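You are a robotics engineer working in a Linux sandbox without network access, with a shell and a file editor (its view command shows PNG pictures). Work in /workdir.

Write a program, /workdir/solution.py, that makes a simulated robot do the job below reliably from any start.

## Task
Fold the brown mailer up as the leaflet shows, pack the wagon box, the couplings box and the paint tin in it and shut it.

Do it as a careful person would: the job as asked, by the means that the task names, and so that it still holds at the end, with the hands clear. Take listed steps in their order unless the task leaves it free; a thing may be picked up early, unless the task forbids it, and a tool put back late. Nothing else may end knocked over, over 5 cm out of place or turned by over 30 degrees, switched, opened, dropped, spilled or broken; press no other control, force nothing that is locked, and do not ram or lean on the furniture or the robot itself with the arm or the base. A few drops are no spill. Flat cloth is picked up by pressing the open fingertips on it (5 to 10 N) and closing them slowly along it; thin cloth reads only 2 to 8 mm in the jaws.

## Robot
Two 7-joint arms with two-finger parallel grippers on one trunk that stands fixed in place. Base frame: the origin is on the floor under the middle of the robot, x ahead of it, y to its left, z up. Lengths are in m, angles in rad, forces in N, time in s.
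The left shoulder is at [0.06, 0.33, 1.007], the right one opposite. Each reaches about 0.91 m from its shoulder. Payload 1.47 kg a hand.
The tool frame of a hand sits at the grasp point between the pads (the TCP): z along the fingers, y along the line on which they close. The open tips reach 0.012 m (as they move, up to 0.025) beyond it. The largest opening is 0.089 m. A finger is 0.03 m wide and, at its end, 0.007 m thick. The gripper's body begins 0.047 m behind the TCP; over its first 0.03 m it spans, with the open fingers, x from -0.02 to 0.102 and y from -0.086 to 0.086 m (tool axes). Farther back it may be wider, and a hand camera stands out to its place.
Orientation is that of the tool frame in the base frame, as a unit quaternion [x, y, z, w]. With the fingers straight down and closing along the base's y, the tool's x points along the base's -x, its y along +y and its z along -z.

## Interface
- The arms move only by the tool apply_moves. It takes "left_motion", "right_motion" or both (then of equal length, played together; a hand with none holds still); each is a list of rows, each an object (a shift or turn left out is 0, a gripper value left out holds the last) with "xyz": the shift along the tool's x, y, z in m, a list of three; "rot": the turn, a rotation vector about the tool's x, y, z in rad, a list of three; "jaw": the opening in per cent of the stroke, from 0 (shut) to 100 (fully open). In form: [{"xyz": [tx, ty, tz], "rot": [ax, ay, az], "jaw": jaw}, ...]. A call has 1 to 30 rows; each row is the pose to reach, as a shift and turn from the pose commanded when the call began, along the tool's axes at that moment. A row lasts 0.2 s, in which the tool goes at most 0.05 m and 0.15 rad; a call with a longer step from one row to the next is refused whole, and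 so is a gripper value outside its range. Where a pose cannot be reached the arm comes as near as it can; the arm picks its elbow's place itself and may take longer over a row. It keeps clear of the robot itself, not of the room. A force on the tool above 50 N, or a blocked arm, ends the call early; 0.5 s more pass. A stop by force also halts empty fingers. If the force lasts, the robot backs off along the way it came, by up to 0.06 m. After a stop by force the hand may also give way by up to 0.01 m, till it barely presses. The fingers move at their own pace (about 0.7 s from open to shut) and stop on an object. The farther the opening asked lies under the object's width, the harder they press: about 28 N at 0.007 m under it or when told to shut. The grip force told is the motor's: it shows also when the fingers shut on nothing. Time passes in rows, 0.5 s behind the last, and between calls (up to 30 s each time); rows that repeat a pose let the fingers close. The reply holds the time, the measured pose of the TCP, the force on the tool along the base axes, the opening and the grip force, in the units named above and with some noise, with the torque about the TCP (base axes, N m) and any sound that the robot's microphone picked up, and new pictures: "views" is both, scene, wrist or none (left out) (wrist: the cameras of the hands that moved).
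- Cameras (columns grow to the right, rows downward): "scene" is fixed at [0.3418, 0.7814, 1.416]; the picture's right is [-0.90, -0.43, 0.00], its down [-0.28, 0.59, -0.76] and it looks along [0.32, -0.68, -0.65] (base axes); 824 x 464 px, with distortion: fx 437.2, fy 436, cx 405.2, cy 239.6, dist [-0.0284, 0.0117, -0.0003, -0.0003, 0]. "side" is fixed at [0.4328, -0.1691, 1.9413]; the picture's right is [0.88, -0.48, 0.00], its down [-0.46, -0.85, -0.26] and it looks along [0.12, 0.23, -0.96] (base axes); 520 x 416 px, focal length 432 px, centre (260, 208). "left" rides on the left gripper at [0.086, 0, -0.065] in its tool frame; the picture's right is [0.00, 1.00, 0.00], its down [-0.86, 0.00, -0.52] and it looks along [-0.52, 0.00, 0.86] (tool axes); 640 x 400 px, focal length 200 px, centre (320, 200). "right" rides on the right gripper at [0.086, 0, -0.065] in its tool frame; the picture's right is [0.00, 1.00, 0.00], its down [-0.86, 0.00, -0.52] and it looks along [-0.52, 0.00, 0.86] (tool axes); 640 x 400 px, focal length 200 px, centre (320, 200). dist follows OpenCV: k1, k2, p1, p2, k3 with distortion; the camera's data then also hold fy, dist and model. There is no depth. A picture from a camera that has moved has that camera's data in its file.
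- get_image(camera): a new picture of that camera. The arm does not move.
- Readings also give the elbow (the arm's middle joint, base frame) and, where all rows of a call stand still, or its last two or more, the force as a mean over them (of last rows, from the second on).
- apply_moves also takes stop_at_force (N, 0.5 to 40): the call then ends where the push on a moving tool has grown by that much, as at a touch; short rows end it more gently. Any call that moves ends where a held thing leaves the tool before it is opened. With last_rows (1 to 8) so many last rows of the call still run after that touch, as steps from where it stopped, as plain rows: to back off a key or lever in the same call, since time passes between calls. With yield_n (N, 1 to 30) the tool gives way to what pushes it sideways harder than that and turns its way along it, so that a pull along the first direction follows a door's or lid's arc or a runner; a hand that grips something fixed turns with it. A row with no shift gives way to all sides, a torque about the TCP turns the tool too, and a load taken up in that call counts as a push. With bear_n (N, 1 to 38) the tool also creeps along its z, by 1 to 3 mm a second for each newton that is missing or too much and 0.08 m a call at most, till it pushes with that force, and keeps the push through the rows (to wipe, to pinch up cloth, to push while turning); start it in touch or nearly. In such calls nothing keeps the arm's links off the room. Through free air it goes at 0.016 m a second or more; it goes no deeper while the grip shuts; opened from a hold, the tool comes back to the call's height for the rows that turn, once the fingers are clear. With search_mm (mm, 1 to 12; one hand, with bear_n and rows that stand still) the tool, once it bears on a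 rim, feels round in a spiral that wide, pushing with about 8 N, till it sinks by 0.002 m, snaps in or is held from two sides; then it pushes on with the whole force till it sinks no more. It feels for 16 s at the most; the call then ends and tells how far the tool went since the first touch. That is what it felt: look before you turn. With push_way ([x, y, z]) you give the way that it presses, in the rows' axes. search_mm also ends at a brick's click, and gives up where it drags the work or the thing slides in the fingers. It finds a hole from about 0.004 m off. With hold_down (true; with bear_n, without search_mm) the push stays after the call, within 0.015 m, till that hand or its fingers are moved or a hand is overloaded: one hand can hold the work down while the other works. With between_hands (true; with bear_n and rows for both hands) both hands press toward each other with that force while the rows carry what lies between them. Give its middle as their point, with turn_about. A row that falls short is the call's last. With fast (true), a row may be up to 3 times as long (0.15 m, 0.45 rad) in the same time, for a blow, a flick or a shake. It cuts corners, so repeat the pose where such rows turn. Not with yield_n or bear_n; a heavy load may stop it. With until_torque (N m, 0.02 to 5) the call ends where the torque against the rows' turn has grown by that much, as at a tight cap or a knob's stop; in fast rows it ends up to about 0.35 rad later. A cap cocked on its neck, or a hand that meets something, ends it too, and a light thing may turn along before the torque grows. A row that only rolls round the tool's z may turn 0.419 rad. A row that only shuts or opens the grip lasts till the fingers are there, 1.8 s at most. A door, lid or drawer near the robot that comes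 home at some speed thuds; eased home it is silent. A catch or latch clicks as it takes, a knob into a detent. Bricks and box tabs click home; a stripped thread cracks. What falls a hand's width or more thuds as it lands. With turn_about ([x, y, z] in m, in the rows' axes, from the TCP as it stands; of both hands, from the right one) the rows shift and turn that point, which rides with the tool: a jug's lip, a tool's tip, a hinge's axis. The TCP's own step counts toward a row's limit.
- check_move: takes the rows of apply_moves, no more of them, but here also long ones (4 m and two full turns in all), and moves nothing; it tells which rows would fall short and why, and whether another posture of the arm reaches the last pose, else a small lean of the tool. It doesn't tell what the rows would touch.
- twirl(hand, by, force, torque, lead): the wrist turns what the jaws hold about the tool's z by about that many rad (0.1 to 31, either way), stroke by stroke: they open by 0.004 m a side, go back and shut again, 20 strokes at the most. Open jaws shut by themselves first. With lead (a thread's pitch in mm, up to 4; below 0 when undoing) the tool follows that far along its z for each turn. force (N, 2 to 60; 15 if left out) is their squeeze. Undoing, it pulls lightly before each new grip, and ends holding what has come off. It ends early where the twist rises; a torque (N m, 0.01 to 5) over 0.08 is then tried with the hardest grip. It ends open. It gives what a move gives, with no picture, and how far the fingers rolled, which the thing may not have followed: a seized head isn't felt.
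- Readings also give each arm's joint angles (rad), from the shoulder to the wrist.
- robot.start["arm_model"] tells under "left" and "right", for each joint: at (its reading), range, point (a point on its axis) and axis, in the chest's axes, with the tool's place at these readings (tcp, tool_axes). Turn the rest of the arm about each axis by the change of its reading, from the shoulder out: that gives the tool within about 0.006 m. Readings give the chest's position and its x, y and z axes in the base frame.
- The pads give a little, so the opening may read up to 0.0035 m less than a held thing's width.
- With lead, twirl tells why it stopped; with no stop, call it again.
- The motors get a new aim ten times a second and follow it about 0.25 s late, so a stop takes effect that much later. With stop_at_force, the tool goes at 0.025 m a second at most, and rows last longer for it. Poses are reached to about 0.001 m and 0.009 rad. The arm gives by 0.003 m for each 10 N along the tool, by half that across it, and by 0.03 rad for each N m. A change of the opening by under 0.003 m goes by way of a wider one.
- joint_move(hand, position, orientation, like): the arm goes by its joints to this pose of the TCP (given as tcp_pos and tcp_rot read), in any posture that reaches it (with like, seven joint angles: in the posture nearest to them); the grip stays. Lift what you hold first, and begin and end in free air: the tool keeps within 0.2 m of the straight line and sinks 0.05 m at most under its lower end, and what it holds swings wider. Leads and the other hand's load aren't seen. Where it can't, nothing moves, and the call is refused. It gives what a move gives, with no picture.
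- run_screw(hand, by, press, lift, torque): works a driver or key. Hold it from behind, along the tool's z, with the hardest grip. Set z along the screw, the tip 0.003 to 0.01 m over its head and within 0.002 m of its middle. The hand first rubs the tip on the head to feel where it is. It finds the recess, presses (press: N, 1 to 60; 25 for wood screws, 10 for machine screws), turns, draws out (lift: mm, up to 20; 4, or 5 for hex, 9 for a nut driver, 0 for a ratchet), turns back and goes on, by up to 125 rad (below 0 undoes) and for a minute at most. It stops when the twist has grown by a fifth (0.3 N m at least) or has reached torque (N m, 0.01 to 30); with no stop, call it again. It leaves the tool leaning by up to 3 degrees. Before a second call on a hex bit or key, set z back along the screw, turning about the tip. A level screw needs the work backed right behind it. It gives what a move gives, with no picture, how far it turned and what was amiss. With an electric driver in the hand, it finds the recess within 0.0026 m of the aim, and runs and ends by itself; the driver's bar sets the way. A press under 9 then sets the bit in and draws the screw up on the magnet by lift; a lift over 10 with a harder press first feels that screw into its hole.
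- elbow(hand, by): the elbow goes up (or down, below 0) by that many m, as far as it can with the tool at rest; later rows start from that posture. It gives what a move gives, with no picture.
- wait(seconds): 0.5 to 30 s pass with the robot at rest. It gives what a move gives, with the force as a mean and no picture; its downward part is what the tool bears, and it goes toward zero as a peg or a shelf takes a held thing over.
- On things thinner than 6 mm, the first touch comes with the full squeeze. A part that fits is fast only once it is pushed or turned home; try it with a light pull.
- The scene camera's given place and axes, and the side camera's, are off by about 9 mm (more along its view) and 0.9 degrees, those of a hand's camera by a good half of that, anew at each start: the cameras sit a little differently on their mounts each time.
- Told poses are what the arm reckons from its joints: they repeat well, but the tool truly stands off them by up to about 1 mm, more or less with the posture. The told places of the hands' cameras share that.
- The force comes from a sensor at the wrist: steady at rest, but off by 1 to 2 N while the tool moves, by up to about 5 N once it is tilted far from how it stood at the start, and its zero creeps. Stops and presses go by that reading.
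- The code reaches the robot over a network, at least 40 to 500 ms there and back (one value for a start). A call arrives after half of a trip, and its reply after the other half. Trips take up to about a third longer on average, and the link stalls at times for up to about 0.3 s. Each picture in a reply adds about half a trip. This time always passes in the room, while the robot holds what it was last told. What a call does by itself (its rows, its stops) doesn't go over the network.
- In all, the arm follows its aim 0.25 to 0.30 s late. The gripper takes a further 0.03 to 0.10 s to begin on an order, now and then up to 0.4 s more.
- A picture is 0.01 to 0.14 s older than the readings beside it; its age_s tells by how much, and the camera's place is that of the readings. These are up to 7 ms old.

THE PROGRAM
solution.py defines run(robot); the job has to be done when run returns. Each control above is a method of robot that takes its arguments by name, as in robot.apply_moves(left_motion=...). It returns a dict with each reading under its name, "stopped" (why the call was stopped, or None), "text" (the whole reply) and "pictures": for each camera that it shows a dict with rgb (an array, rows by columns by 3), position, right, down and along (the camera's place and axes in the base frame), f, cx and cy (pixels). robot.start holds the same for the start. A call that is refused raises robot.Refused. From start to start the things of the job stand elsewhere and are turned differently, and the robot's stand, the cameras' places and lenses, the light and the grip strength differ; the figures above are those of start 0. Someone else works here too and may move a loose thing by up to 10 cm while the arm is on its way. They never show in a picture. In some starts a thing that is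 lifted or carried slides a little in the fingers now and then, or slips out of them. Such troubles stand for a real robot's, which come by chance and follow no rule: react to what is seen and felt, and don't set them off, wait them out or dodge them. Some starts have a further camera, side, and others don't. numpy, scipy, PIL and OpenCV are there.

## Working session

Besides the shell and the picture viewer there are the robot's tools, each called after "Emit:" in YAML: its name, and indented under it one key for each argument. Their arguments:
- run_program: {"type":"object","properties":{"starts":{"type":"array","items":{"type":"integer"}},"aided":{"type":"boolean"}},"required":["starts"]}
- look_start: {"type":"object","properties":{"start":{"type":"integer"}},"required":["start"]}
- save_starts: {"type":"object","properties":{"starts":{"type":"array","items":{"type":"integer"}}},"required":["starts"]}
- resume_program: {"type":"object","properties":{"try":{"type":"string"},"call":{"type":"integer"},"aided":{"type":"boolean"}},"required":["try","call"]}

Start 0 reads:
time: 0.0
left_tcp_pos: [0.4262, 0.1803, 1.0793]
left_tcp_rot: [0.0, 1.0, 0.0, 0.0]
left_force: [0.0, 0.0, 0.0]
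left_wrist_torque: [0.0, 0.0, 0.0]
left_gripper_width: 0.0888
left_grasp_force: 0.1
left_joint angles: [0.677, -0.29, -0.244, 2.007, -0.072, 1.417, -2.688]
left_elbow: [0.0409, 0.362, 1.302]
right_tcp_pos: [0.4631, -0.6522, 1.0464]
right_tcp_rot: [0.0, 1.0, 0.0, 0.0]
right_force: [0.0, 0.0, 0.0]
right_wrist_torque: [0.0, 0.0, 0.0]
right_gripper_width: 0.0888
right_grasp_force: 0.1
right_joint angles: [-0.183, 0.145, -0.534, 1.662, 0.075, 1.356, 2.414]
right_elbow: [0.1411, -0.372, 1.29]
chest position: [0.0001, 0.0001, 1.0072]
chest axes: [[1.0, 0.0, 0.0], [0.0, 1.0, 0.0], [0.0, 0.0, 1.0]]
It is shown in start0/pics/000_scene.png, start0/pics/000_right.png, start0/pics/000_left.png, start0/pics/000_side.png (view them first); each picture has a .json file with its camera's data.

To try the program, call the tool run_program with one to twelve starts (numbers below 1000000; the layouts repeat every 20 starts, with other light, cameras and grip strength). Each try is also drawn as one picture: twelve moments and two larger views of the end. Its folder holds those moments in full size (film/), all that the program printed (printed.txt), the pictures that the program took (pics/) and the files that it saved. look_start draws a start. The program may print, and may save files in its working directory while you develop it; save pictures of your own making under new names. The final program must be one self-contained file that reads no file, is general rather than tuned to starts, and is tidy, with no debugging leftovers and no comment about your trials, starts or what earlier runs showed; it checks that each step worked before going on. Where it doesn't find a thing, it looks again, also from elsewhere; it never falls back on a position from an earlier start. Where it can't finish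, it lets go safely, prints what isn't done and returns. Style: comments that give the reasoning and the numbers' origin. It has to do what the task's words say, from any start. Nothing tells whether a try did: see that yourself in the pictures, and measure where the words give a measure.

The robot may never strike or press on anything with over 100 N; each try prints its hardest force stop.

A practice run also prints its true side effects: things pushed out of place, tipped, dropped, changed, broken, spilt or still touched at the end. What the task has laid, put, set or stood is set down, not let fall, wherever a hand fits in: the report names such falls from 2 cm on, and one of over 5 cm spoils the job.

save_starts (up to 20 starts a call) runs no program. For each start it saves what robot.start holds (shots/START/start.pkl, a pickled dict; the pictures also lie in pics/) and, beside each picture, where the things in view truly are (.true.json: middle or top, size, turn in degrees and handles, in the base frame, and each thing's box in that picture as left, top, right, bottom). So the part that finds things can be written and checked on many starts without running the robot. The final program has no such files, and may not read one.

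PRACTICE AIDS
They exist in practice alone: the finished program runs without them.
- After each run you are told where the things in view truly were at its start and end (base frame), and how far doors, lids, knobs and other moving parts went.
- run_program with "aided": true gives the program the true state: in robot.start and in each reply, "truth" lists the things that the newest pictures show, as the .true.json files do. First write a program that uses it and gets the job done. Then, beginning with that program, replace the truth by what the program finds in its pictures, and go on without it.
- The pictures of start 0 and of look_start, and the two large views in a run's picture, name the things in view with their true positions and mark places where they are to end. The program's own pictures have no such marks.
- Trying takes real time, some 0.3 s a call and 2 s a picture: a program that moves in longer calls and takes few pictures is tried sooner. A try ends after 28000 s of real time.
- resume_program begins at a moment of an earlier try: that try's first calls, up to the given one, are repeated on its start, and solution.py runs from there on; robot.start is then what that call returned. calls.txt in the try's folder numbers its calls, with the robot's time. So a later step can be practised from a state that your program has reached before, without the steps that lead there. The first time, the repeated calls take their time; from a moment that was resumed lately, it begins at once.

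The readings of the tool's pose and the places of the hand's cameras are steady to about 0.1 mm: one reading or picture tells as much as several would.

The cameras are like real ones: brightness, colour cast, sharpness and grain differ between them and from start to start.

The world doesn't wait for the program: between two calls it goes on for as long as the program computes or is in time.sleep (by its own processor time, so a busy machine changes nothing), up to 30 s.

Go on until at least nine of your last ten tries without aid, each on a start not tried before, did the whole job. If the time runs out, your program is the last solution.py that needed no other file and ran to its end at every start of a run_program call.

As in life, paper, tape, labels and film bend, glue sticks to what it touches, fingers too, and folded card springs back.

```bash
cd /workdir; ls -laR . | head -60; nproc; free -g; python3 -V
```

```text
.:
total 16
drwxr-xr-x  4 agent agent 4096 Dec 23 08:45 .
drwxr-xr-x 22 root  root  4096 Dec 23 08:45 ..
drwxr-xr-x  2 agent agent 4096 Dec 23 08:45 pics
drwxr-xr-x  3 agent agent 4096 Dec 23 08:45 start0

./pics:
total 8
drwxr-xr-x 2 agent agent 4096 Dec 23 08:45 .
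drwxr-xr-x 4 agent agent 4096 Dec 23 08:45 ..

./start0:
total 12
drwxr-xr-x 3 agent agent 4096 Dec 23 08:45 .
drwxr-xr-x 4 agent agent 4096 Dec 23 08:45 ..
drwxr-xr-x 2 agent agent 4096 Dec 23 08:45 pics

./start0/pics:
total 1532
drwxr-xr-x 2 agent agent   4096 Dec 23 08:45 .
drwxr-xr-x 3 agent agent   4096 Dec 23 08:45 ..
-rw-r--r-- 1 agent agent    193 Jan  1  1970 000_left.json
-rw-r--r-- 1 agent agent 332424 Jan  1  1970 000_left.png
-rw-r--r-- 1 agent agent    196 Jan  1  1970 000_right.json
-rw-r--r-- 1 agent agent 351844 Jan  1  1970 000_right.png
-rw-r--r-- 1 agent agent    278 Jan  1  1970 000_scene.json
-rw-r--r-- 1 agent agent 506856 Jan  1  1970 000_scene.png
-rw-r--r-- 1 agent agent    198 Jan  1  1970 000_side.json
-rw-r--r-- 1 agent agent 344365 Jan  1  1970 000_side.png
2
               total        used        free      shared  buff/cache   available
Mem:               3           0           3           0           0           3
Swap:              0           0           0
Python 3.13.15
```

View /workdir/start0/pics/000_scene.png

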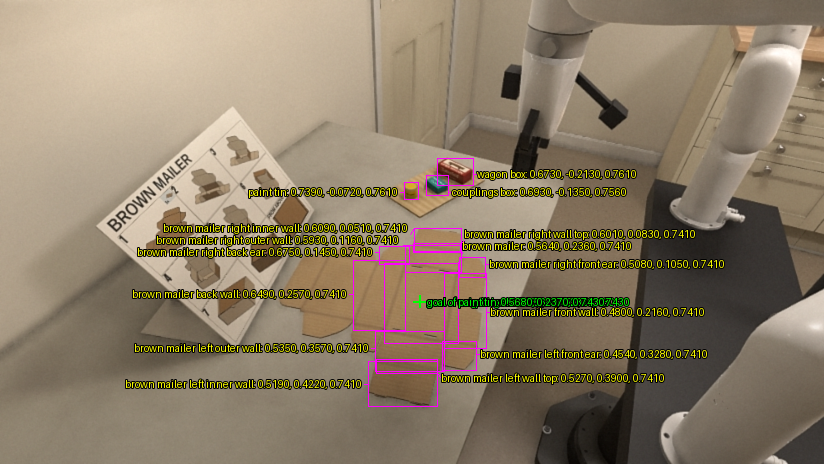

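View /workdir/start0/pics/000_right.png

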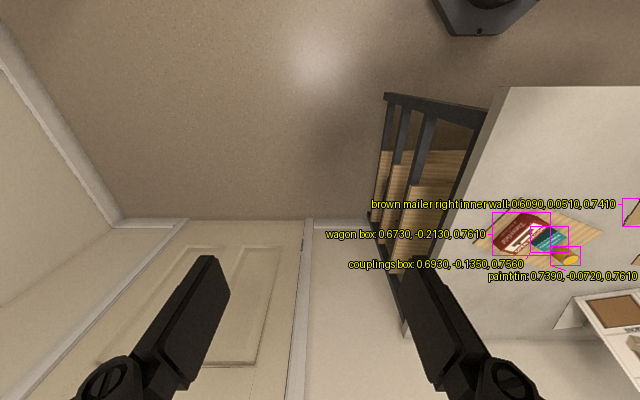

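View /workdir/start0/pics/000_left.png

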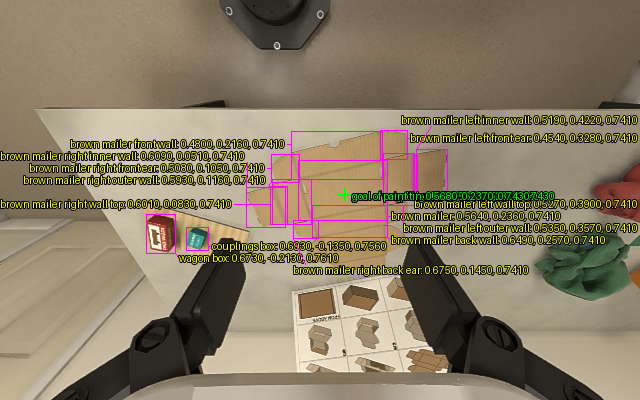

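View /workdir/start0/pics/000_side.png

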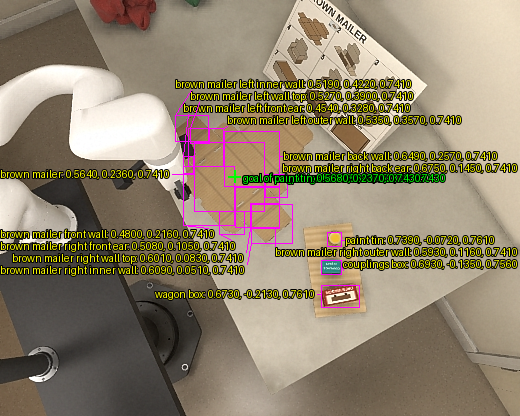

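Emit:
save_starts:
  starts: [0,1,2,3,4,5,6,7,8,9,10,11,12,13,14,15,16,17,18,19]

```text
shots/0: start.pkl, pics/000_scene.true.json, pics/000_right.true.json, pics/000_left.true.json, pics/000_side.true.json
shots/1: start.pkl, pics/000_scene.true.json, pics/000_right.true.json, pics/000_left.true.json, pics/000_side.true.json
shots/2: start.pkl, pics/000_scene.true.json, pics/000_right.true.json, pics/000_left.true.json, pics/000_side.true.json
shots/3: start.pkl, pics/000_scene.true.json, pics/000_right.true.json, pics/000_left.true.json, pics/000_side.true.json
shots/4: start.pkl, pics/000_scene.true.json, pics/000_right.true.json, pics/000_left.true.json, pics/000_side.true.json
shots/5: start.pkl, pics/000_scene.true.json, pics/000_right.true.json, pics/000_left.true.json, pics/000_side.true.json
shots/6: start.pkl, pics/000_scene.true.json, pics/000_right.true.json, pics/000_left.true.json, pics/000_side.true.json
shots/7: start.pkl, pics/000_scene.true.json, pics/000_right.true.json, pics/000_left.true.json, pics/000_side.true.json
shots/8: start.pkl, pics/000_scene.true.json, pics/000_right.true.json, pics/000_left.true.json, pics/000_side.true.json
shots/9: start.pkl, pics/000_scene.true.json, pics/000_right.true.json, pics/000_left.true.json, pics/000_side.true.json
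shots/10: start.pkl, pics/000_scene.true.json, pics/000_right.true.json, pics/000_left.true.json, pics/000_side.true.json
shots/11: start.pkl, pics/000_scene.true.json, pics/000_right.true.json, pics/000_left.true.json, pics/000_side.true.json
shots/12: start.pkl, pics/000_scene.true.json, pics/000_right.true.json, pics/000_left.true.json, pics/000_side.true.json
shots/13: start.pkl, pics/000_scene.true.json, pics/000_right.true.json, pics/000_left.true.json, pics/000_side.true.json
shots/14: start.pkl, pics/000_scene.true.json, pics/000_right.true.json, pics/000_left.true.json, pics/000_side.true.json
shots/15: start.pkl, pics/000_scene.true.json, pics/000_right.true.json, pics/000_left.true.json, pics/000_side.true.json
shots/16: start.pkl, pics/000_scene.true.json, pics/000_right.true.json, pics/000_left.true.json, pics/000_side.true.json
shots/17: start.pkl, pics/000_scene.true.json, pics/000_right.true.json, pics/000_left.true.json, pics/000_side.true.json
shots/18: start.pkl, pics/000_scene.true.json, pics/000_right.true.json, pics/000_left.true.json, pics/000_side.true.json
shots/19: start.pkl, pics/000_scene.true.json, pics/000_right.true.json, pics/000_left.true.json, pics/000_side.true.json
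```

```bash
cd /workdir; cat start0/pics/*.json; python3 -c "
import numpy,scipy,cv2,PIL
print(numpy.__version__,scipy.__version__,cv2.__version__,PIL.__version__)"; pip list 2>/dev/null
```

```text
{"position": [0.3403, 0.1798, 1.1442], "right": [0.0005, 1.0, 0.002], "down": [0.8553, -0.0015, 0.5183], "along": [0.5183, 0.0015, -0.8553], "f": 199.7, "cx": 320.0, "cy": 200.0, "age_s": 0.04}{"position": [0.3763, -0.6523, 1.1105], "right": [0.0012, 1.0, 0.0015], "down": [0.8552, -0.0018, 0.5183], "along": [0.5183, 0.0007, -0.8552], "f": 199.7, "cx": 320.0, "cy": 200.0, "age_s": 0.021}{"position": [0.3418, 0.7814, 1.416], "right": [-0.9035, -0.4285, 0.0], "down": [-0.2801, 0.5906, -0.7568], "along": [0.3243, -0.6838, -0.6537], "f": 437.2, "cx": 405.2, "cy": 239.6, "fy": 436.0, "dist": [-0.0284, 0.0117, -0.0003, -0.0003, 0], "model": "radial", "age_s": 0.085}{"position": [0.4328, -0.1691, 1.9413], "right": [0.8793, -0.4763, 0.0], "down": [-0.4596, -0.8484, -0.2625], "along": [0.125, 0.2308, -0.9649], "f": 432.1, "cx": 260.0, "cy": 208.0, "age_s": 0.052}2.3.5 1.16.1 4.12.0 12.3.0
```

```bash
cd /workdir; ls -R shots/0 ; cat shots/0/pics/000_scene.true.json; echo; python3 -c "
import pickle
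d=pickle.load(open('shots/0/start.pkl','rb'))
for k,v in d.items():
    if k=='pictures':
        for c,p in v.items(): print(c,{a:(b if a!='rgb' else b.shape) for a,b in p.items()})
    else: print(k,':',v)
"
```

```text
shots/0:
pics
start.pkl

shots/0/pics:
000_left.json
000_left.png
000_left.true.json
000_right.json
000_right.png
000_right.true.json
000_scene.json
000_scene.png
000_scene.true.json
000_side.json
000_side.png
000_side.true.json
{"time_s": 0.0, "things": [{"name": "brown mailer", "centre": [0.564, 0.236, 0.741], "size": [0.186, 0.113, 0.003], "yaw": -76.0, "tilt": 0, "foot_top_z": [0.74, 0.743], "box": [384, 263, 458, 343]}, {"name": "wagon box", "centre": [0.673, -0.213, 0.761], "size": [0.092, 0.042, 0.03], "yaw": 163.0, "tilt": 0, "foot_top_z": [0.746, 0.776], "box": [437, 158, 473, 185]}, {"name": "brown mailer inside", "top": [0.568, 0.237, 0.743], "size": [0.142, 0.086], "yaw": -76.0}, {"name": "couplings box", "centre": [0.693, -0.135, 0.756], "size": [0.052, 0.036, 0.02], "yaw": 151.0, "tilt": 0, "foot_top_z": [0.746, 0.766], "box": [426, 175, 448, 195]}, {"name": "paint tin", "centre": [0.739, -0.072, 0.761], "size": [0.034, 0.034, 0.03], "yaw": 158.0, "tilt": 0, "foot_top_z": [0.746, 0.776], "box": [404, 182, 418, 199]}, {"name": "brown mailer front wall", "centre": [0.48, 0.216, 0.741], "moves": "turns", "axis": [-0.24, 0.97, 0.0], "pivot": [0.509, 0.223, 0.741], "now": 0.0, "shut_open": [90.0, 0.0], "box": [444, 273, 486, 348]}, {"name": "brown mailer right front ear", "centre": [0.508, 0.105, 0.741], "handles": [[0.516, 0.087, 0.741]], "moves": "turns", "axis": [-0.97, -0.24, 0.0], "pivot": [0.5, 0.128, 0.741], "now": -0.0, "shut_open": [90.0, 0.0], "box": [459, 257, 485, 277]}, {"name": "brown mailer left front ear", "centre": [0.454, 0.328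, 0.741], "handles": [[0.453, 0.348, 0.741]], "moves": "turns", "axis": [0.97, 0.24, 0.0], "pivot": [0.458, 0.303, 0.741], "now": -0.0, "shut_open": [90.0, 0.0], "box": [442, 341, 476, 370]}, {"name": "brown mailer right outer wall", "centre": [0.593, 0.116, 0.741], "moves": "turns", "axis": [-0.97, -0.24, 0.0], "pivot": [0.586, 0.146, 0.741], "now": -0.0, "shut_open": [90.0, 0.0], "box": [405, 245, 461, 272]}, {"name": "brown mailer right wall top", "centre": [0.601, 0.083, 0.741], "moves": "turns", "axis": [-0.97, -0.24, 0.0], "pivot": [0.601, 0.087, 0.741], "now": 0.0, "shut_open": [90.0, 0.0], "box": [413, 243, 460, 252]}, {"name": "brown mailer left outer wall", "centre": [0.535, 0.357, 0.741], "moves": "turns", "axis": [0.97, 0.24, 0.0], "pivot": [0.542, 0.327, 0.741], "now": -0.0, "shut_open": [90.0, 0.0], "box": [375, 331, 444, 371]}, {"name": "brown mailer right inner wall", "centre": [0.609, 0.051, 0.741], "handles": [[0.615, 0.029, 0.741]], "moves": "turns", "axis": [-0.97, -0.24, 0.0], "pivot": [0.602, 0.08, 0.741], "now": 0.0, "shut_open": [90.0, 0.0], "box": [414, 228, 461, 251]}, {"name": "brown mailer left wall top", "centre": [0.527, 0.39, 0.741], "moves": "turns", "axis": [0.97, 0.24, 0.0], "pivot": [0.528, 0.386, 0.741], "now": 0.0, "shut_open": [90.0, 0.0], "box": [376, 359, 437, 373]}, {"name": "brown mailer back wall", "centre": [0.649, 0.257, 0.741], "moves": "turns", "axis": [0.24, -0.97, 0.0], "pivot": [0.619, 0.25, 0.741], "now": -0.0, "shut_open": [90.0, 0.0], "box": [353, 260, 405, 330]}, {"name": "brown mailer right back ear", "centre": [0.675, 0.145, 0.741], "handles": [[0.675, 0.125, 0.741]], "moves": "turns", "axis": [-0.97, -0.24, 0.0], "pivot": [0.671, 0.17, 0.741], "now": 0.0, "shut_open": [90.0, 0.0], "box": [379, 246, 409, 264]}, {"name":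 "brown mailer left inner wall", "centre": [0.519, 0.422, 0.741], "handles": [[0.514, 0.444, 0.741]], "moves": "turns", "axis": [0.97, 0.24, 0.0], "pivot": [0.526, 0.393, 0.741], "now": 0.0, "shut_open": [90.0, 0.0], "box": [368, 361, 437, 406]}]}
stopped : None
text : time: 0.0
left_tcp_pos: [0.4262, 0.1803, 1.0793]
left_tcp_rot: [0.0, 1.0, 0.0, 0.0]
left_force: [0.0, 0.0, 0.0]
left_wrist_torque: [0.0, 0.0, 0.0]
left_gripper_width: 0.0888
left_grasp_force: 0.1
left_joint angles: [0.677, -0.29, -0.244, 2.007, -0.072, 1.417, -2.688]
left_elbow: [0.0409, 0.362, 1.302]
right_tcp_pos: [0.4631, -0.6522, 1.0464]
right_tcp_rot: [0.0, 1.0, 0.0, 0.0]
right_force: [0.0, 0.0, 0.0]
right_wrist_torque: [0.0, 0.0, 0.0]
right_gripper_width: 0.0888
right_grasp_force: 0.1
right_joint angles: [-0.183, 0.145, -0.534, 1.662, 0.075, 1.356, 2.414]
right_elbow: [0.1411, -0.372, 1.29]
chest position: [0.0001, 0.0001, 1.0072]
chest axes: [[1.0, 0.0, 0.0], [0.0, 1.0, 0.0], [0.0, 0.0, 1.0]]
time : 0.0
left_tcp_pos : [0.4262, 0.1803, 1.0793]
left_tcp_rot : [0.0, 1.0, 0.0, 0.0]
left_force : [0.0, 0.0, 0.0]
left_wrist_torque : [0.0, 0.0, 0.0]
left_gripper_width : 0.0888
left_grasp_force : 0.1
left_joint angles : [0.677, -0.29, -0.244, 2.007, -0.072, 1.417, -2.688]
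left_elbow : [0.0409, 0.362, 1.302]
right_tcp_pos : [0.4631, -0.6522, 1.0464]
right_tcp_rot : [0.0, 1.0, 0.0, 0.0]
right_force : [0.0, 0.0, 0.0]
right_wrist_torque : [0.0, 0.0, 0.0]
right_gripper_width : 0.0888
right_grasp_force : 0.1
right_joint angles : [-0.183, 0.145, -0.534, 1.662, 0.075, 1.356, 2.414]
right_elbow : [0.1411, -0.372, 1.29]
chest position : [0.0001, 0.0001, 1.0072]
chest axes : [[1.0, 0.0, 0.0], [0.0, 1.0, 0.0], [0.0, 0.0, 1.0]]
scene {'position': array([0.3418, 0.7814, 1.416 ]), 'right': array([-0.9035, -0.4285,  0.    ]), 'down': array([-0.2801,  0.5906, -0.7568]), 'along': array([ 0.3243, -0.6838, -0.6537]), 'f': 437.2, 'cx': 405.2, 'cy': 239.6, 'fy': 436.0, 'dist': array([-0.0284,  0.0117, -0.0003, -0.0003,  0.    ]), 'model': 'radial', 'age_s': 0.085, 'rgb': (464, 824, 3)}
right {'position': array([ 0.3763, -0.6523,  1.1105]), 'right': array([0.0012, 1.    , 0.0015]), 'down': array([ 0.8552, -0.0018,  0.5183]), 'along': array([ 5.183e-01,  7.000e-04, -8.552e-01]), 'f': 199.7, 'cx': 320.0, 'cy': 200.0, 'age_s': 0.021, 'rgb': (400, 640, 3)}
left {'position': array([0.3403, 0.1798, 1.1442]), 'right': array([5.e-04, 1.e+00, 2.e-03]), 'down': array([ 0.8553, -0.0015,  0.5183]), 'along': array([ 0.5183,  0.0015, -0.8553]), 'f': 199.7, 'cx': 320.0, 'cy': 200.0, 'age_s': 0.04, 'rgb': (400, 640, 3)}
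side {'position': array([ 0.4328, -0.1691,  1.9413]), 'right': array([ 0.8793, -0.4763,  0.    ]), 'down': array([-0.4596, -0.8484, -0.2625]), 'along': array([ 0.125 ,  0.2308, -0.9649]), 'f': 432.1, 'cx': 260.0, 'cy': 208.0, 'age_s': 0.052, 'rgb': (416, 520, 3)}
arm_model : {'left': {'at': [0.67719, -0.2906, -0.24452, 2.00783, -0.07086, 1.41633, -2.68781], 'range': [[-3.05433, 3.05433], [-2.02458, 2.05949], [-3.05433, 3.05433], [-0.05236, 3.15905], [-3.05433, 3.05433], [-1.65806, 3.10669], [-3.05433, 3.05433]], 'point': [[0.06, 0.33, 0.0], [0.06, 0.33, 0.0], [-0.0054, 0.3826, 0.2807], [0.0406, 0.3619, 0.2953], [0.3579, 0.2134, 0.3191], [0.3579, 0.2134, 0.3191], [0.4262, 0.1802, 0.2221]], 'axis': [[0.0, 0.0, -1.0], [0.6266, 0.7794, 0.0], [0.2233, -0.1795, -0.9581], [0.4272, 0.9015, -0.0694], [-0.8883, 0.4327, 0.1537], [0.438, 0.899, 0.0006], [-0.0003, -0.0005, 1.0]], 'slides': [False, False, False, False, False, False, False], 'tcp': [0.4263, 0.1802, 0.0723], 'tool_axes': [[-1.0, -0.0003, -0.0003], [-0.0003, 1.0, 0.0005], [0.0003, 0.0005, -1.0]]}, 'right': {'at': [-0.18326, 0.14486, -0.53407, 1.66103, 0.0754, 1.35612, 2.41309], 'range': [[-3.05433, 3.05433], [-2.02458, 2.05949], [-3.05433, 3.05433], [-0.05236, 3.15905], [-3.05433, 3.05433], [-1.65806, 3.10669], [-3.05433, 3.05433]], 'point': [[0.06, -0.33, 0.0], [0.06, -0.33, 0.0], [0.1016, -0.3377, 0.2899], [0.1407, -0.3721, 0.2834], [0.4065, -0.6016, 0.286], [0.4065, -0.6016, 0.286], [0.4632, -0.6522, 0.189]], 'axis': [[0.0, 0.0, 1.0], [0.1822, 0.9833, 0.0], [0.142, -0.0263, 0.9895], [0.6521, 0.7546, -0.0735], [0.7289, -0.6506, -0.213], [0.6659, 0.746, 0.0001], [0.0001, 0.0, -1.0]], 'slides': [False, False, False, False, False, False, False], 'tcp': [0.4632, -0.6522, 0.0392], 'tool_axes': [[-1.0, 0.0002, -0.0001], [0.0002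, 1.0, 0.0], [0.0001, 0.0, -1.0]]}}
```

```bash
cd /workdir; cat > show_truth.py <<'E'
import json,glob,pickle
for s in range(20):
    th={}
    for f in glob.glob(f'shots/{s}/pics/*.true.json'):
        for t in json.load(open(f))['things']: th[t['name']]=t
    d=pickle.load(open(f'shots/{s}/start.pkl','rb'))
    print(s,list(d['pictures']),d['left_tcp_pos'],d['right_tcp_pos'],d['chest position'], d['pictures']['scene']['position'])
    for n,t in th.items():
        if 'size' in t: print('   ',n,t.get('centre',t.get('top')),t['size'],t['yaw'])
    print('    ',[n.replace('brown mailer ','') for n,t in th.items() if 'size' not in t])
E
python3 show_truth.py
python3 - <<'E'
from PIL import Image
for cam in ['scene','left']:
    ims=[Image.open(f'/workdir/shots/{s}/pics/000_{cam}.png') for s in range(20)]
    for k in range(2):
        w,h=ims[0].size
        W=Image.new('RGB',(3*640,4*400))
        for i,im in enumerate(ims[k*10:k*10+10]):
            W.paste(im.resize((640,int(im.size[1]*640/im.size[0]))),((i%3)*640,(i//3)*400))
        W.save(f'/workdir/pics/all_{cam}_{k}.png')
E
```

```text
0 ['scene', 'right', 'left', 'side'] [0.4262, 0.1803, 1.0793] [0.4631, -0.6522, 1.0464] [0.0001, 0.0001, 1.0072] [0.3418 0.7814 1.416 ]
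    brown mailer [0.564, 0.236, 0.741] [0.186, 0.113, 0.003] -76.0
    wagon box [0.673, -0.213, 0.761] [0.092, 0.042, 0.03] 163.0
    brown mailer inside [0.568, 0.237, 0.743] [0.142, 0.086] -76.0
    couplings box [0.693, -0.135, 0.756] [0.052, 0.036, 0.02] 151.0
    paint tin [0.739, -0.072, 0.761] [0.034, 0.034, 0.03] 158.0
     ['front wall', 'right front ear', 'left front ear', 'right outer wall', 'right wall top', 'left outer wall', 'right inner wall', 'left wall top', 'back wall', 'right back ear', 'left inner wall']
1 ['scene', 'right', 'left', 'side'] [0.4192, 0.1963, 1.074] [0.43, -0.1723, 1.065] [-0.0, -0.0001, 1.0069] [0.3485 1.084  1.5446]
    brown mailer [0.458, 0.211, 0.741] [0.186, 0.113, 0.003] -105.0
    wagon box [0.652, -0.15, 0.761] [0.092, 0.042, 0.03] -11.0
    brown mailer inside [0.462, 0.21, 0.743] [0.142, 0.086] -105.0
    couplings box [0.641, -0.23, 0.756] [0.052, 0.036, 0.02] -22.0
    paint tin [0.602, -0.298, 0.761] [0.034, 0.034, 0.03] -15.0
     ['front wall', 'right front ear', 'right outer wall', 'back wall', 'right wall top', 'left front ear', 'right back ear', 'left outer wall', 'right inner wall', 'left back ear', 'left wall top']
2 ['scene', 'right', 'left', 'side'] [0.4131, 0.2089, 1.0822] [0.4242, -0.1849, 1.0508] [-0.0001, -0.0001, 1.0071] [-0.0468 -0.2266  1.5465]
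    brown mailer [0.345, 0.181, 0.741] [0.186, 0.113, 0.003] -78.0
    wagon box [0.347, -0.136, 0.761] [0.092, 0.042, 0.03] 90.0
    brown mailer inside [0.349, 0.181, 0.743] [0.142, 0.086] -78.0
    couplings box [0.427, -0.131, 0.756] [0.052, 0.036, 0.02] 79.0
    paint tin [0.501, -0.156, 0.761] [0.034, 0.034, 0.03] 86.0
    goods board [0.422, -0.141, 0.743] [0.14, 0.25, 0.006] 86.0
     ['back wall', 'lid', 'left back ear', 'right inner wall', 'right back ear', 'left outer wall', 'left lid wing', 'right outer wall', 'right lid wing', 'front wall']
3 ['scene', 'right', 'left', 'side'] [0.3908, 0.0271, 1.0571] [0.4542, -0.4232, 1.0243] [-0.0, 0.0, 1.0069] [-0.2057  0.2082  1.4476]
    brown mailer [0.311, 0.021, 0.741] [0.186, 0.113, 0.003] -79.0
    wagon box [0.459, -0.351, 0.761] [0.092, 0.042, 0.03] 178.0
    brown mailer inside [0.315, 0.022, 0.743] [0.142, 0.086] -79.0
    couplings box [0.458, -0.271, 0.756] [0.052, 0.036, 0.02] 167.0
    paint tin [0.486, -0.198, 0.761] [0.034, 0.034, 0.03] 174.0
    goods board [0.467, -0.277, 0.743] [0.14, 0.25, 0.006] 174.0
     ['back wall', 'lid', 'right back ear', 'left back ear', 'right lid wing', 'right outer wall', 'left lid wing', 'left outer wall', 'front wall', 'right wall top']
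4 ['scene', 'right', 'left', 'side'] [0.4289, 0.1748, 1.0181] [0.3959, -0.2404, 1.0827] [0.0001, -0.0001, 1.0072] [ 0.5459 -0.6639  1.4536]
    brown mailer [0.45, 0.115, 0.741] [0.186, 0.113, 0.003] -64.0
    wagon box [0.698, -0.181, 0.761] [0.092, 0.042, 0.03] -59.0
    brown mailer inside [0.453, 0.116, 0.743] [0.142, 0.086] -64.0
    couplings box [0.632, -0.226, 0.756] [0.052, 0.036, 0.02] -70.0
    paint tin [0.556, -0.243, 0.761] [0.034, 0.034, 0.03] -63.0
     ['left outer wall', 'left back ear', 'left wall top', 'back wall', 'left front ear', 'front wall', 'left inner wall', 'left lid wing', 'lid', 'right outer wall', 'right back ear']
5 ['scene', 'right', 'left', 'side'] [0.4389, 0.1464, 1.0063] [0.4126, -0.2104, 1.0555] [0.0, -0.0001, 1.0071] [ 0.3001 -1.037   1.5509]
    brown mailer [0.348, 0.133, 0.741] [0.186, 0.113, 0.003] -110.0
    wagon box [0.413, -0.11, 0.761] [0.092, 0.042, 0.03] -2.0
    brown mailer inside [0.352, 0.132, 0.743] [0.142, 0.086] -110.0
    couplings box [0.415, -0.191, 0.756] [0.052, 0.036, 0.02] -13.0
    paint tin [0.388, -0.263, 0.761] [0.034, 0.034, 0.03] -6.0
    goods board [0.405, -0.185, 0.743] [0.14, 0.25, 0.006] -6.0
     ['back wall', 'left back ear', 'lid', 'left lid wing', 'left outer wall', 'left wall top', 'right back ear', 'left inner wall', 'front wall', 'right lid wing']
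6 ['scene', 'right', 'left', 'side'] [0.4508, 0.1055, 1.0513] [0.4611, -0.2812, 1.0241] [0.0001, 0.0001, 1.007] [0.0658 0.6283 1.4072]
    brown mailer [0.377, 0.12, 0.741] [0.186, 0.113, 0.003] -99.0
    wagon box [0.621, -0.155, 0.761] [0.092, 0.042, 0.03] -22.0
    brown mailer inside [0.381, 0.119, 0.743] [0.142, 0.086] -99.0
    couplings box [0.595, -0.231, 0.756] [0.052, 0.036, 0.02] -33.0
    paint tin [0.545, -0.29, 0.761] [0.034, 0.034, 0.03] -26.0
    goods board [0.589, -0.222, 0.743] [0.14, 0.25, 0.006] -26.0
     ['back wall', 'lid', 'right back ear', 'left back ear', 'right lid wing', 'right outer wall', 'left lid wing', 'left outer wall', 'front wall', 'right wall top']
7 ['scene', 'right', 'left', 'side'] [0.4137, 0.2087, 1.045] [0.4223, -0.1873, 1.0236] [0.0, 0.0, 1.007] [0.0288 0.6231 1.4308]
    brown mailer [0.361, 0.179, 0.741] [0.186, 0.113, 0.003] -74.0
    wagon box [0.565, -0.185, 0.761] [0.092, 0.042, 0.03] 157.0
    brown mailer inside [0.365, 0.18, 0.743] [0.142, 0.086] -74.0
    couplings box [0.592, -0.109, 0.756] [0.052, 0.036, 0.02] 146.0
    paint tin [0.643, -0.051, 0.761] [0.034, 0.034, 0.03] 153.0
    goods board [0.599, -0.118, 0.743] [0.14, 0.25, 0.006] 153.0
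     ['back wall', 'left back ear', 'lid', 'left outer wall', 'right back ear', 'right inner wall', 'front wall', 'left lid wing', 'right outer wall', 'left wall top']
8 ['scene', 'right', 'left', 'side'] [0.4433, 0.1327, 1.0027] [0.4708, -0.2642, 1.0072] [0.0002, 0.0001, 1.0071] [0.0881 0.7558 1.3662]
    brown mailer [0.356, 0.154, 0.741] [0.186, 0.113, 0.003] -118.0
    wagon box [0.468, -0.232, 0.761] [0.092, 0.042, 0.03] -124.0
    brown mailer inside [0.359, 0.152, 0.743] [0.142, 0.086] -118.0
    couplings box [0.398, -0.191, 0.756] [0.052, 0.036, 0.02] -135.0
    paint tin [0.351, -0.129, 0.761] [0.034, 0.034, 0.03] -128.0
    goods board [0.408, -0.186, 0.743] [0.14, 0.25, 0.006] -128.0
     ['back wall', 'lid', 'left back ear', 'left lid wing', 'left outer wall', 'right back ear', 'right lid wing', 'left wall top', 'tuck flap', 'right outer wall']
9 ['scene', 'right', 'left', 'side'] [0.4141, 0.2064, 1.0665] [0.4376, -0.1517, 1.0688] [-0.0, 0.0, 1.0071] [0.1851 1.3483 1.8115]
    brown mailer [0.689, 0.263, 0.741] [0.186, 0.113, 0.003] 122.0
    wagon box [0.609, -0.276, 0.761] [0.092, 0.042, 0.03] -175.0
    brown mailer inside [0.686, 0.26, 0.743] [0.142, 0.086] 122.0
    couplings box [0.598, -0.196, 0.756] [0.052, 0.036, 0.02] 174.0
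    paint tin [0.617, -0.121, 0.761] [0.034, 0.034, 0.03] -179.0
    goods board [0.608, -0.201, 0.743] [0.14, 0.25, 0.006] -179.0
     ['right lid wing', 'tuck flap', 'lid', 'right back ear', 'back wall', 'left lid wing', 'right outer wall', 'right wall top', 'left back ear', 'right inner wall']
10 ['scene', 'right', 'left', 'side'] [0.4474, 0.1195, 1.0093] [0.5209, -0.3272, 1.0298] [-0.0001, 0.0, 1.007] [0.3021 0.6552 1.406 ]
    brown mailer [0.342, 0.045, 0.741] [0.186, 0.113, 0.003] -111.0
    wagon box [0.49, -0.269, 0.761] [0.092, 0.042, 0.03] 100.0
    brown mailer inside [0.346, 0.044, 0.743] [0.142, 0.086] -111.0
    couplings box [0.569, -0.251, 0.756] [0.052, 0.036, 0.02] 89.0
    paint tin [0.646, -0.262, 0.761] [0.034, 0.034, 0.03] 96.0
    goods board [0.565, -0.261, 0.743] [0.14, 0.25, 0.006] 96.0
     ['left back ear', 'left outer wall', 'left wall top', 'left lid wing', 'back wall', 'left inner wall', 'lid', 'left front ear', 'front wall', 'tuck flap']
11 ['scene', 'right', 'left', 'side'] [0.3891, 0.0416, 1.0536] [0.3978, -0.2359, 1.0694] [-0.0, 0.0001, 1.0069] [0.2535 0.6728 1.3725]
    brown mailer [0.383, 0.084, 0.741] [0.186, 0.113, 0.003] -88.0
    wagon box [0.457, -0.352, 0.761] [0.092, 0.042, 0.03] -163.0
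    brown mailer inside [0.387, 0.084, 0.743] [0.142, 0.086] -88.0
    couplings box [0.428, -0.276, 0.756] [0.052, 0.036, 0.02] -174.0
    paint tin [0.431, -0.198, 0.761] [0.034, 0.034, 0.03] -167.0
    goods board [0.439, -0.279, 0.743] [0.14, 0.25, 0.006] -167.0
     ['right outer wall', 'back wall', 'front wall', 'right back ear', 'right wall top', 'right front ear', 'right inner wall', 'left outer wall', 'lid', 'left back ear']
12 ['scene', 'right', 'left', 'side'] [0.6263, 0.2151, 0.9836] [0.4128, -0.209, 1.035] [-0.0, 0.0, 1.007] [-0.0673 -0.4145  1.5023]
    brown mailer [0.374, 0.158, 0.741] [0.186, 0.113, 0.003] -105.0
    wagon box [0.585, -0.089, 0.761] [0.092, 0.042, 0.03] 19.0
    brown mailer inside [0.378, 0.157, 0.743] [0.142, 0.086] -105.0
    couplings box [0.615, -0.164, 0.756] [0.052, 0.036, 0.02] 8.0
    paint tin [0.615, -0.242, 0.761] [0.034, 0.034, 0.03] 15.0
    mailer leaflet [0.859, 0.23, 0.873] [0.42, 0.193, 0.265] -96.0
    goods board [0.604, -0.162, 0.743] [0.14, 0.25, 0.006] 15.0
     ['left lid wing', 'tuck flap', 'lid', 'left back ear', 'back wall', 'left outer wall', 'left wall top', 'right lid wing', 'left inner wall']
13 ['scene', 'right', 'left', 'side'] [0.4474, 0.28, 1.0418] [0.3805, -0.093, 1.0758] [0.0001, -0.0001, 1.007] [ 0.2345 -0.5412  1.5062]
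    brown mailer [0.341, 0.262, 0.741] [0.186, 0.113, 0.003] -64.0
    wagon box [0.448, -0.068, 0.761] [0.092, 0.042, 0.03] -14.0
    brown mailer inside [0.345, 0.264, 0.743] [0.142, 0.086] -64.0
    couplings box [0.433, -0.147, 0.756] [0.052, 0.036, 0.02] -25.0
    paint tin [0.39, -0.212, 0.761] [0.034, 0.034, 0.03] -18.0
    goods board [0.425, -0.139, 0.743] [0.14, 0.25, 0.006] -18.0
     ['back wall', 'lid', 'right back ear', 'right lid wing', 'right outer wall', 'left back ear', 'left lid wing', 'tuck flap', 'right wall top', 'left outer wall']
14 ['scene', 'right', 'left', 'side'] [0.4071, 0.2215, 1.0781] [0.4569, -0.1812, 1.0087] [-0.0, 0.0, 1.0071] [0.0398 0.757  1.3183]
    brown mailer [0.345, 0.206, 0.741] [0.186, 0.113, 0.003] -93.0
    wagon box [0.627, -0.017, 0.761] [0.092, 0.042, 0.03] 22.0
    brown mailer inside [0.349, 0.206, 0.743] [0.142, 0.086] -93.0
    couplings box [0.662, -0.09, 0.756] [0.052, 0.036, 0.02] 11.0
    paint tin [0.666, -0.167, 0.761] [0.034, 0.034, 0.03] 18.0
    goods board [0.651, -0.088, 0.743] [0.14, 0.25, 0.006] 18.0
     ['back wall', 'left back ear', 'right inner wall', 'lid', 'left outer wall', 'right back ear', 'left lid wing', 'front wall', 'left wall top', 'right outer wall']
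15 ['scene', 'right', 'left', 'side'] [0.4391, 0.1463, 1.0066] [0.425, -0.1835, 1.0128] [-0.0001, -0.0, 1.0069] [-0.0923 -0.3096  1.4814]
    brown mailer [0.358, 0.165, 0.741] [0.186, 0.113, 0.003] -62.0
    wagon box [0.498, -0.169, 0.761] [0.092, 0.042, 0.03] -76.0
    brown mailer inside [0.361, 0.167, 0.743] [0.142, 0.086] -62.0
    couplings box [0.421, -0.192, 0.756] [0.052, 0.036, 0.02] -87.0
    paint tin [0.344, -0.185, 0.761] [0.034, 0.034, 0.03] -80.0
    goods board [0.424, -0.181, 0.743] [0.14, 0.25, 0.006] -80.0
     ['back wall', 'right back ear', 'right outer wall', 'right lid wing', 'right wall top', 'lid', 'right inner wall', 'front wall', 'right front ear', 'left back ear']
16 ['scene', 'right', 'left', 'side'] [0.4737, 0.2475, 1.0153] [0.4244, -0.1845, 1.0803] [0.0001, 0.0001, 1.0068] [ 0.4637 -0.7039  1.4398]
    brown mailer [0.443, 0.224, 0.741] [0.186, 0.113, 0.003] -110.0
    wagon box [0.458, -0.11, 0.761] [0.092, 0.042, 0.03] -19.0
    brown mailer inside [0.447, 0.223, 0.743] [0.142, 0.086] -110.0
    couplings box [0.436, -0.188, 0.756] [0.052, 0.036, 0.02] -30.0
    paint tin [0.388, -0.249, 0.761] [0.034, 0.034, 0.03] -23.0
     ['back wall', 'left outer wall', 'left back ear', 'front wall', 'left wall top', 'left front ear', 'lid', 'right outer wall', 'right back ear', 'left inner wall', 'left lid wing']
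17 ['scene', 'right', 'left', 'side'] [0.4364, 0.1546, 0.9908] [0.4384, -0.2202, 1.0664] [0.0001, -0.0001, 1.0068] [0.3299 1.1476 1.6032]
    brown mailer [0.363, 0.113, 0.741] [0.186, 0.113, 0.003] -57.0
    wagon box [0.628, -0.256, 0.761] [0.092, 0.042, 0.03] -147.0
    brown mailer inside [0.367, 0.116, 0.743] [0.142, 0.086] -57.0
    couplings box [0.58, -0.191, 0.756] [0.052, 0.036, 0.02] -158.0
    paint tin [0.562, -0.115, 0.761] [0.034, 0.034, 0.03] -151.0
     ['back wall', 'lid', 'right back ear', 'left back ear', 'right lid wing', 'left lid wing', 'right outer wall', 'left outer wall', 'front wall', 'tuck flap', 'right wall top']
18 ['scene', 'right', 'left', 'side'] [0.4529, 0.2, 1.0678] [0.442, -0.1374, 1.0483] [0.0001, 0.0001, 1.007] [ 0.063  -0.4155  1.919 ]
    brown mailer [0.548, 0.24, 0.741] [0.186, 0.113, 0.003] -66.0
    wagon box [0.561, -0.235, 0.761] [0.092, 0.042, 0.03] 109.0
    brown mailer inside [0.552, 0.242, 0.743] [0.142, 0.086] -66.0
    couplings box [0.636, -0.205, 0.756] [0.052, 0.036, 0.02] 98.0
    paint tin [0.713, -0.205, 0.761] [0.034, 0.034, 0.03] 105.0
    goods board [0.633, -0.216, 0.743] [0.14, 0.25, 0.006] 105.0
     ['front wall', 'left front ear', 'right front ear', 'left outer wall', 'right outer wall', 'left wall top', 'back wall', 'right wall top', 'left inner wall', 'right inner wall']
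19 ['scene', 'right', 'left', 'side'] [0.3816, 0.0883, 1.0694] [0.3947, -0.2417, 1.0579] [-0.0, -0.0001, 1.007] [0.2442 0.7809 1.9033]
    brown mailer [0.435, 0.173, 0.741] [0.186, 0.113, 0.003] -114.0
    wagon box [0.574, -0.288, 0.761] [0.092, 0.042, 0.03] 117.0
    brown mailer inside [0.439, 0.171, 0.743] [0.142, 0.086] -114.0
    couplings box [0.643, -0.247, 0.756] [0.052, 0.036, 0.02] 106.0
    paint tin [0.72, -0.235, 0.761] [0.034, 0.034, 0.03] 113.0
     ['right outer wall', 'right wall top', 'right front ear', 'right inner wall', 'right back ear', 'front wall', 'back wall', 'right lid wing', 'lid', 'left outer wall', 'left front ear']
```

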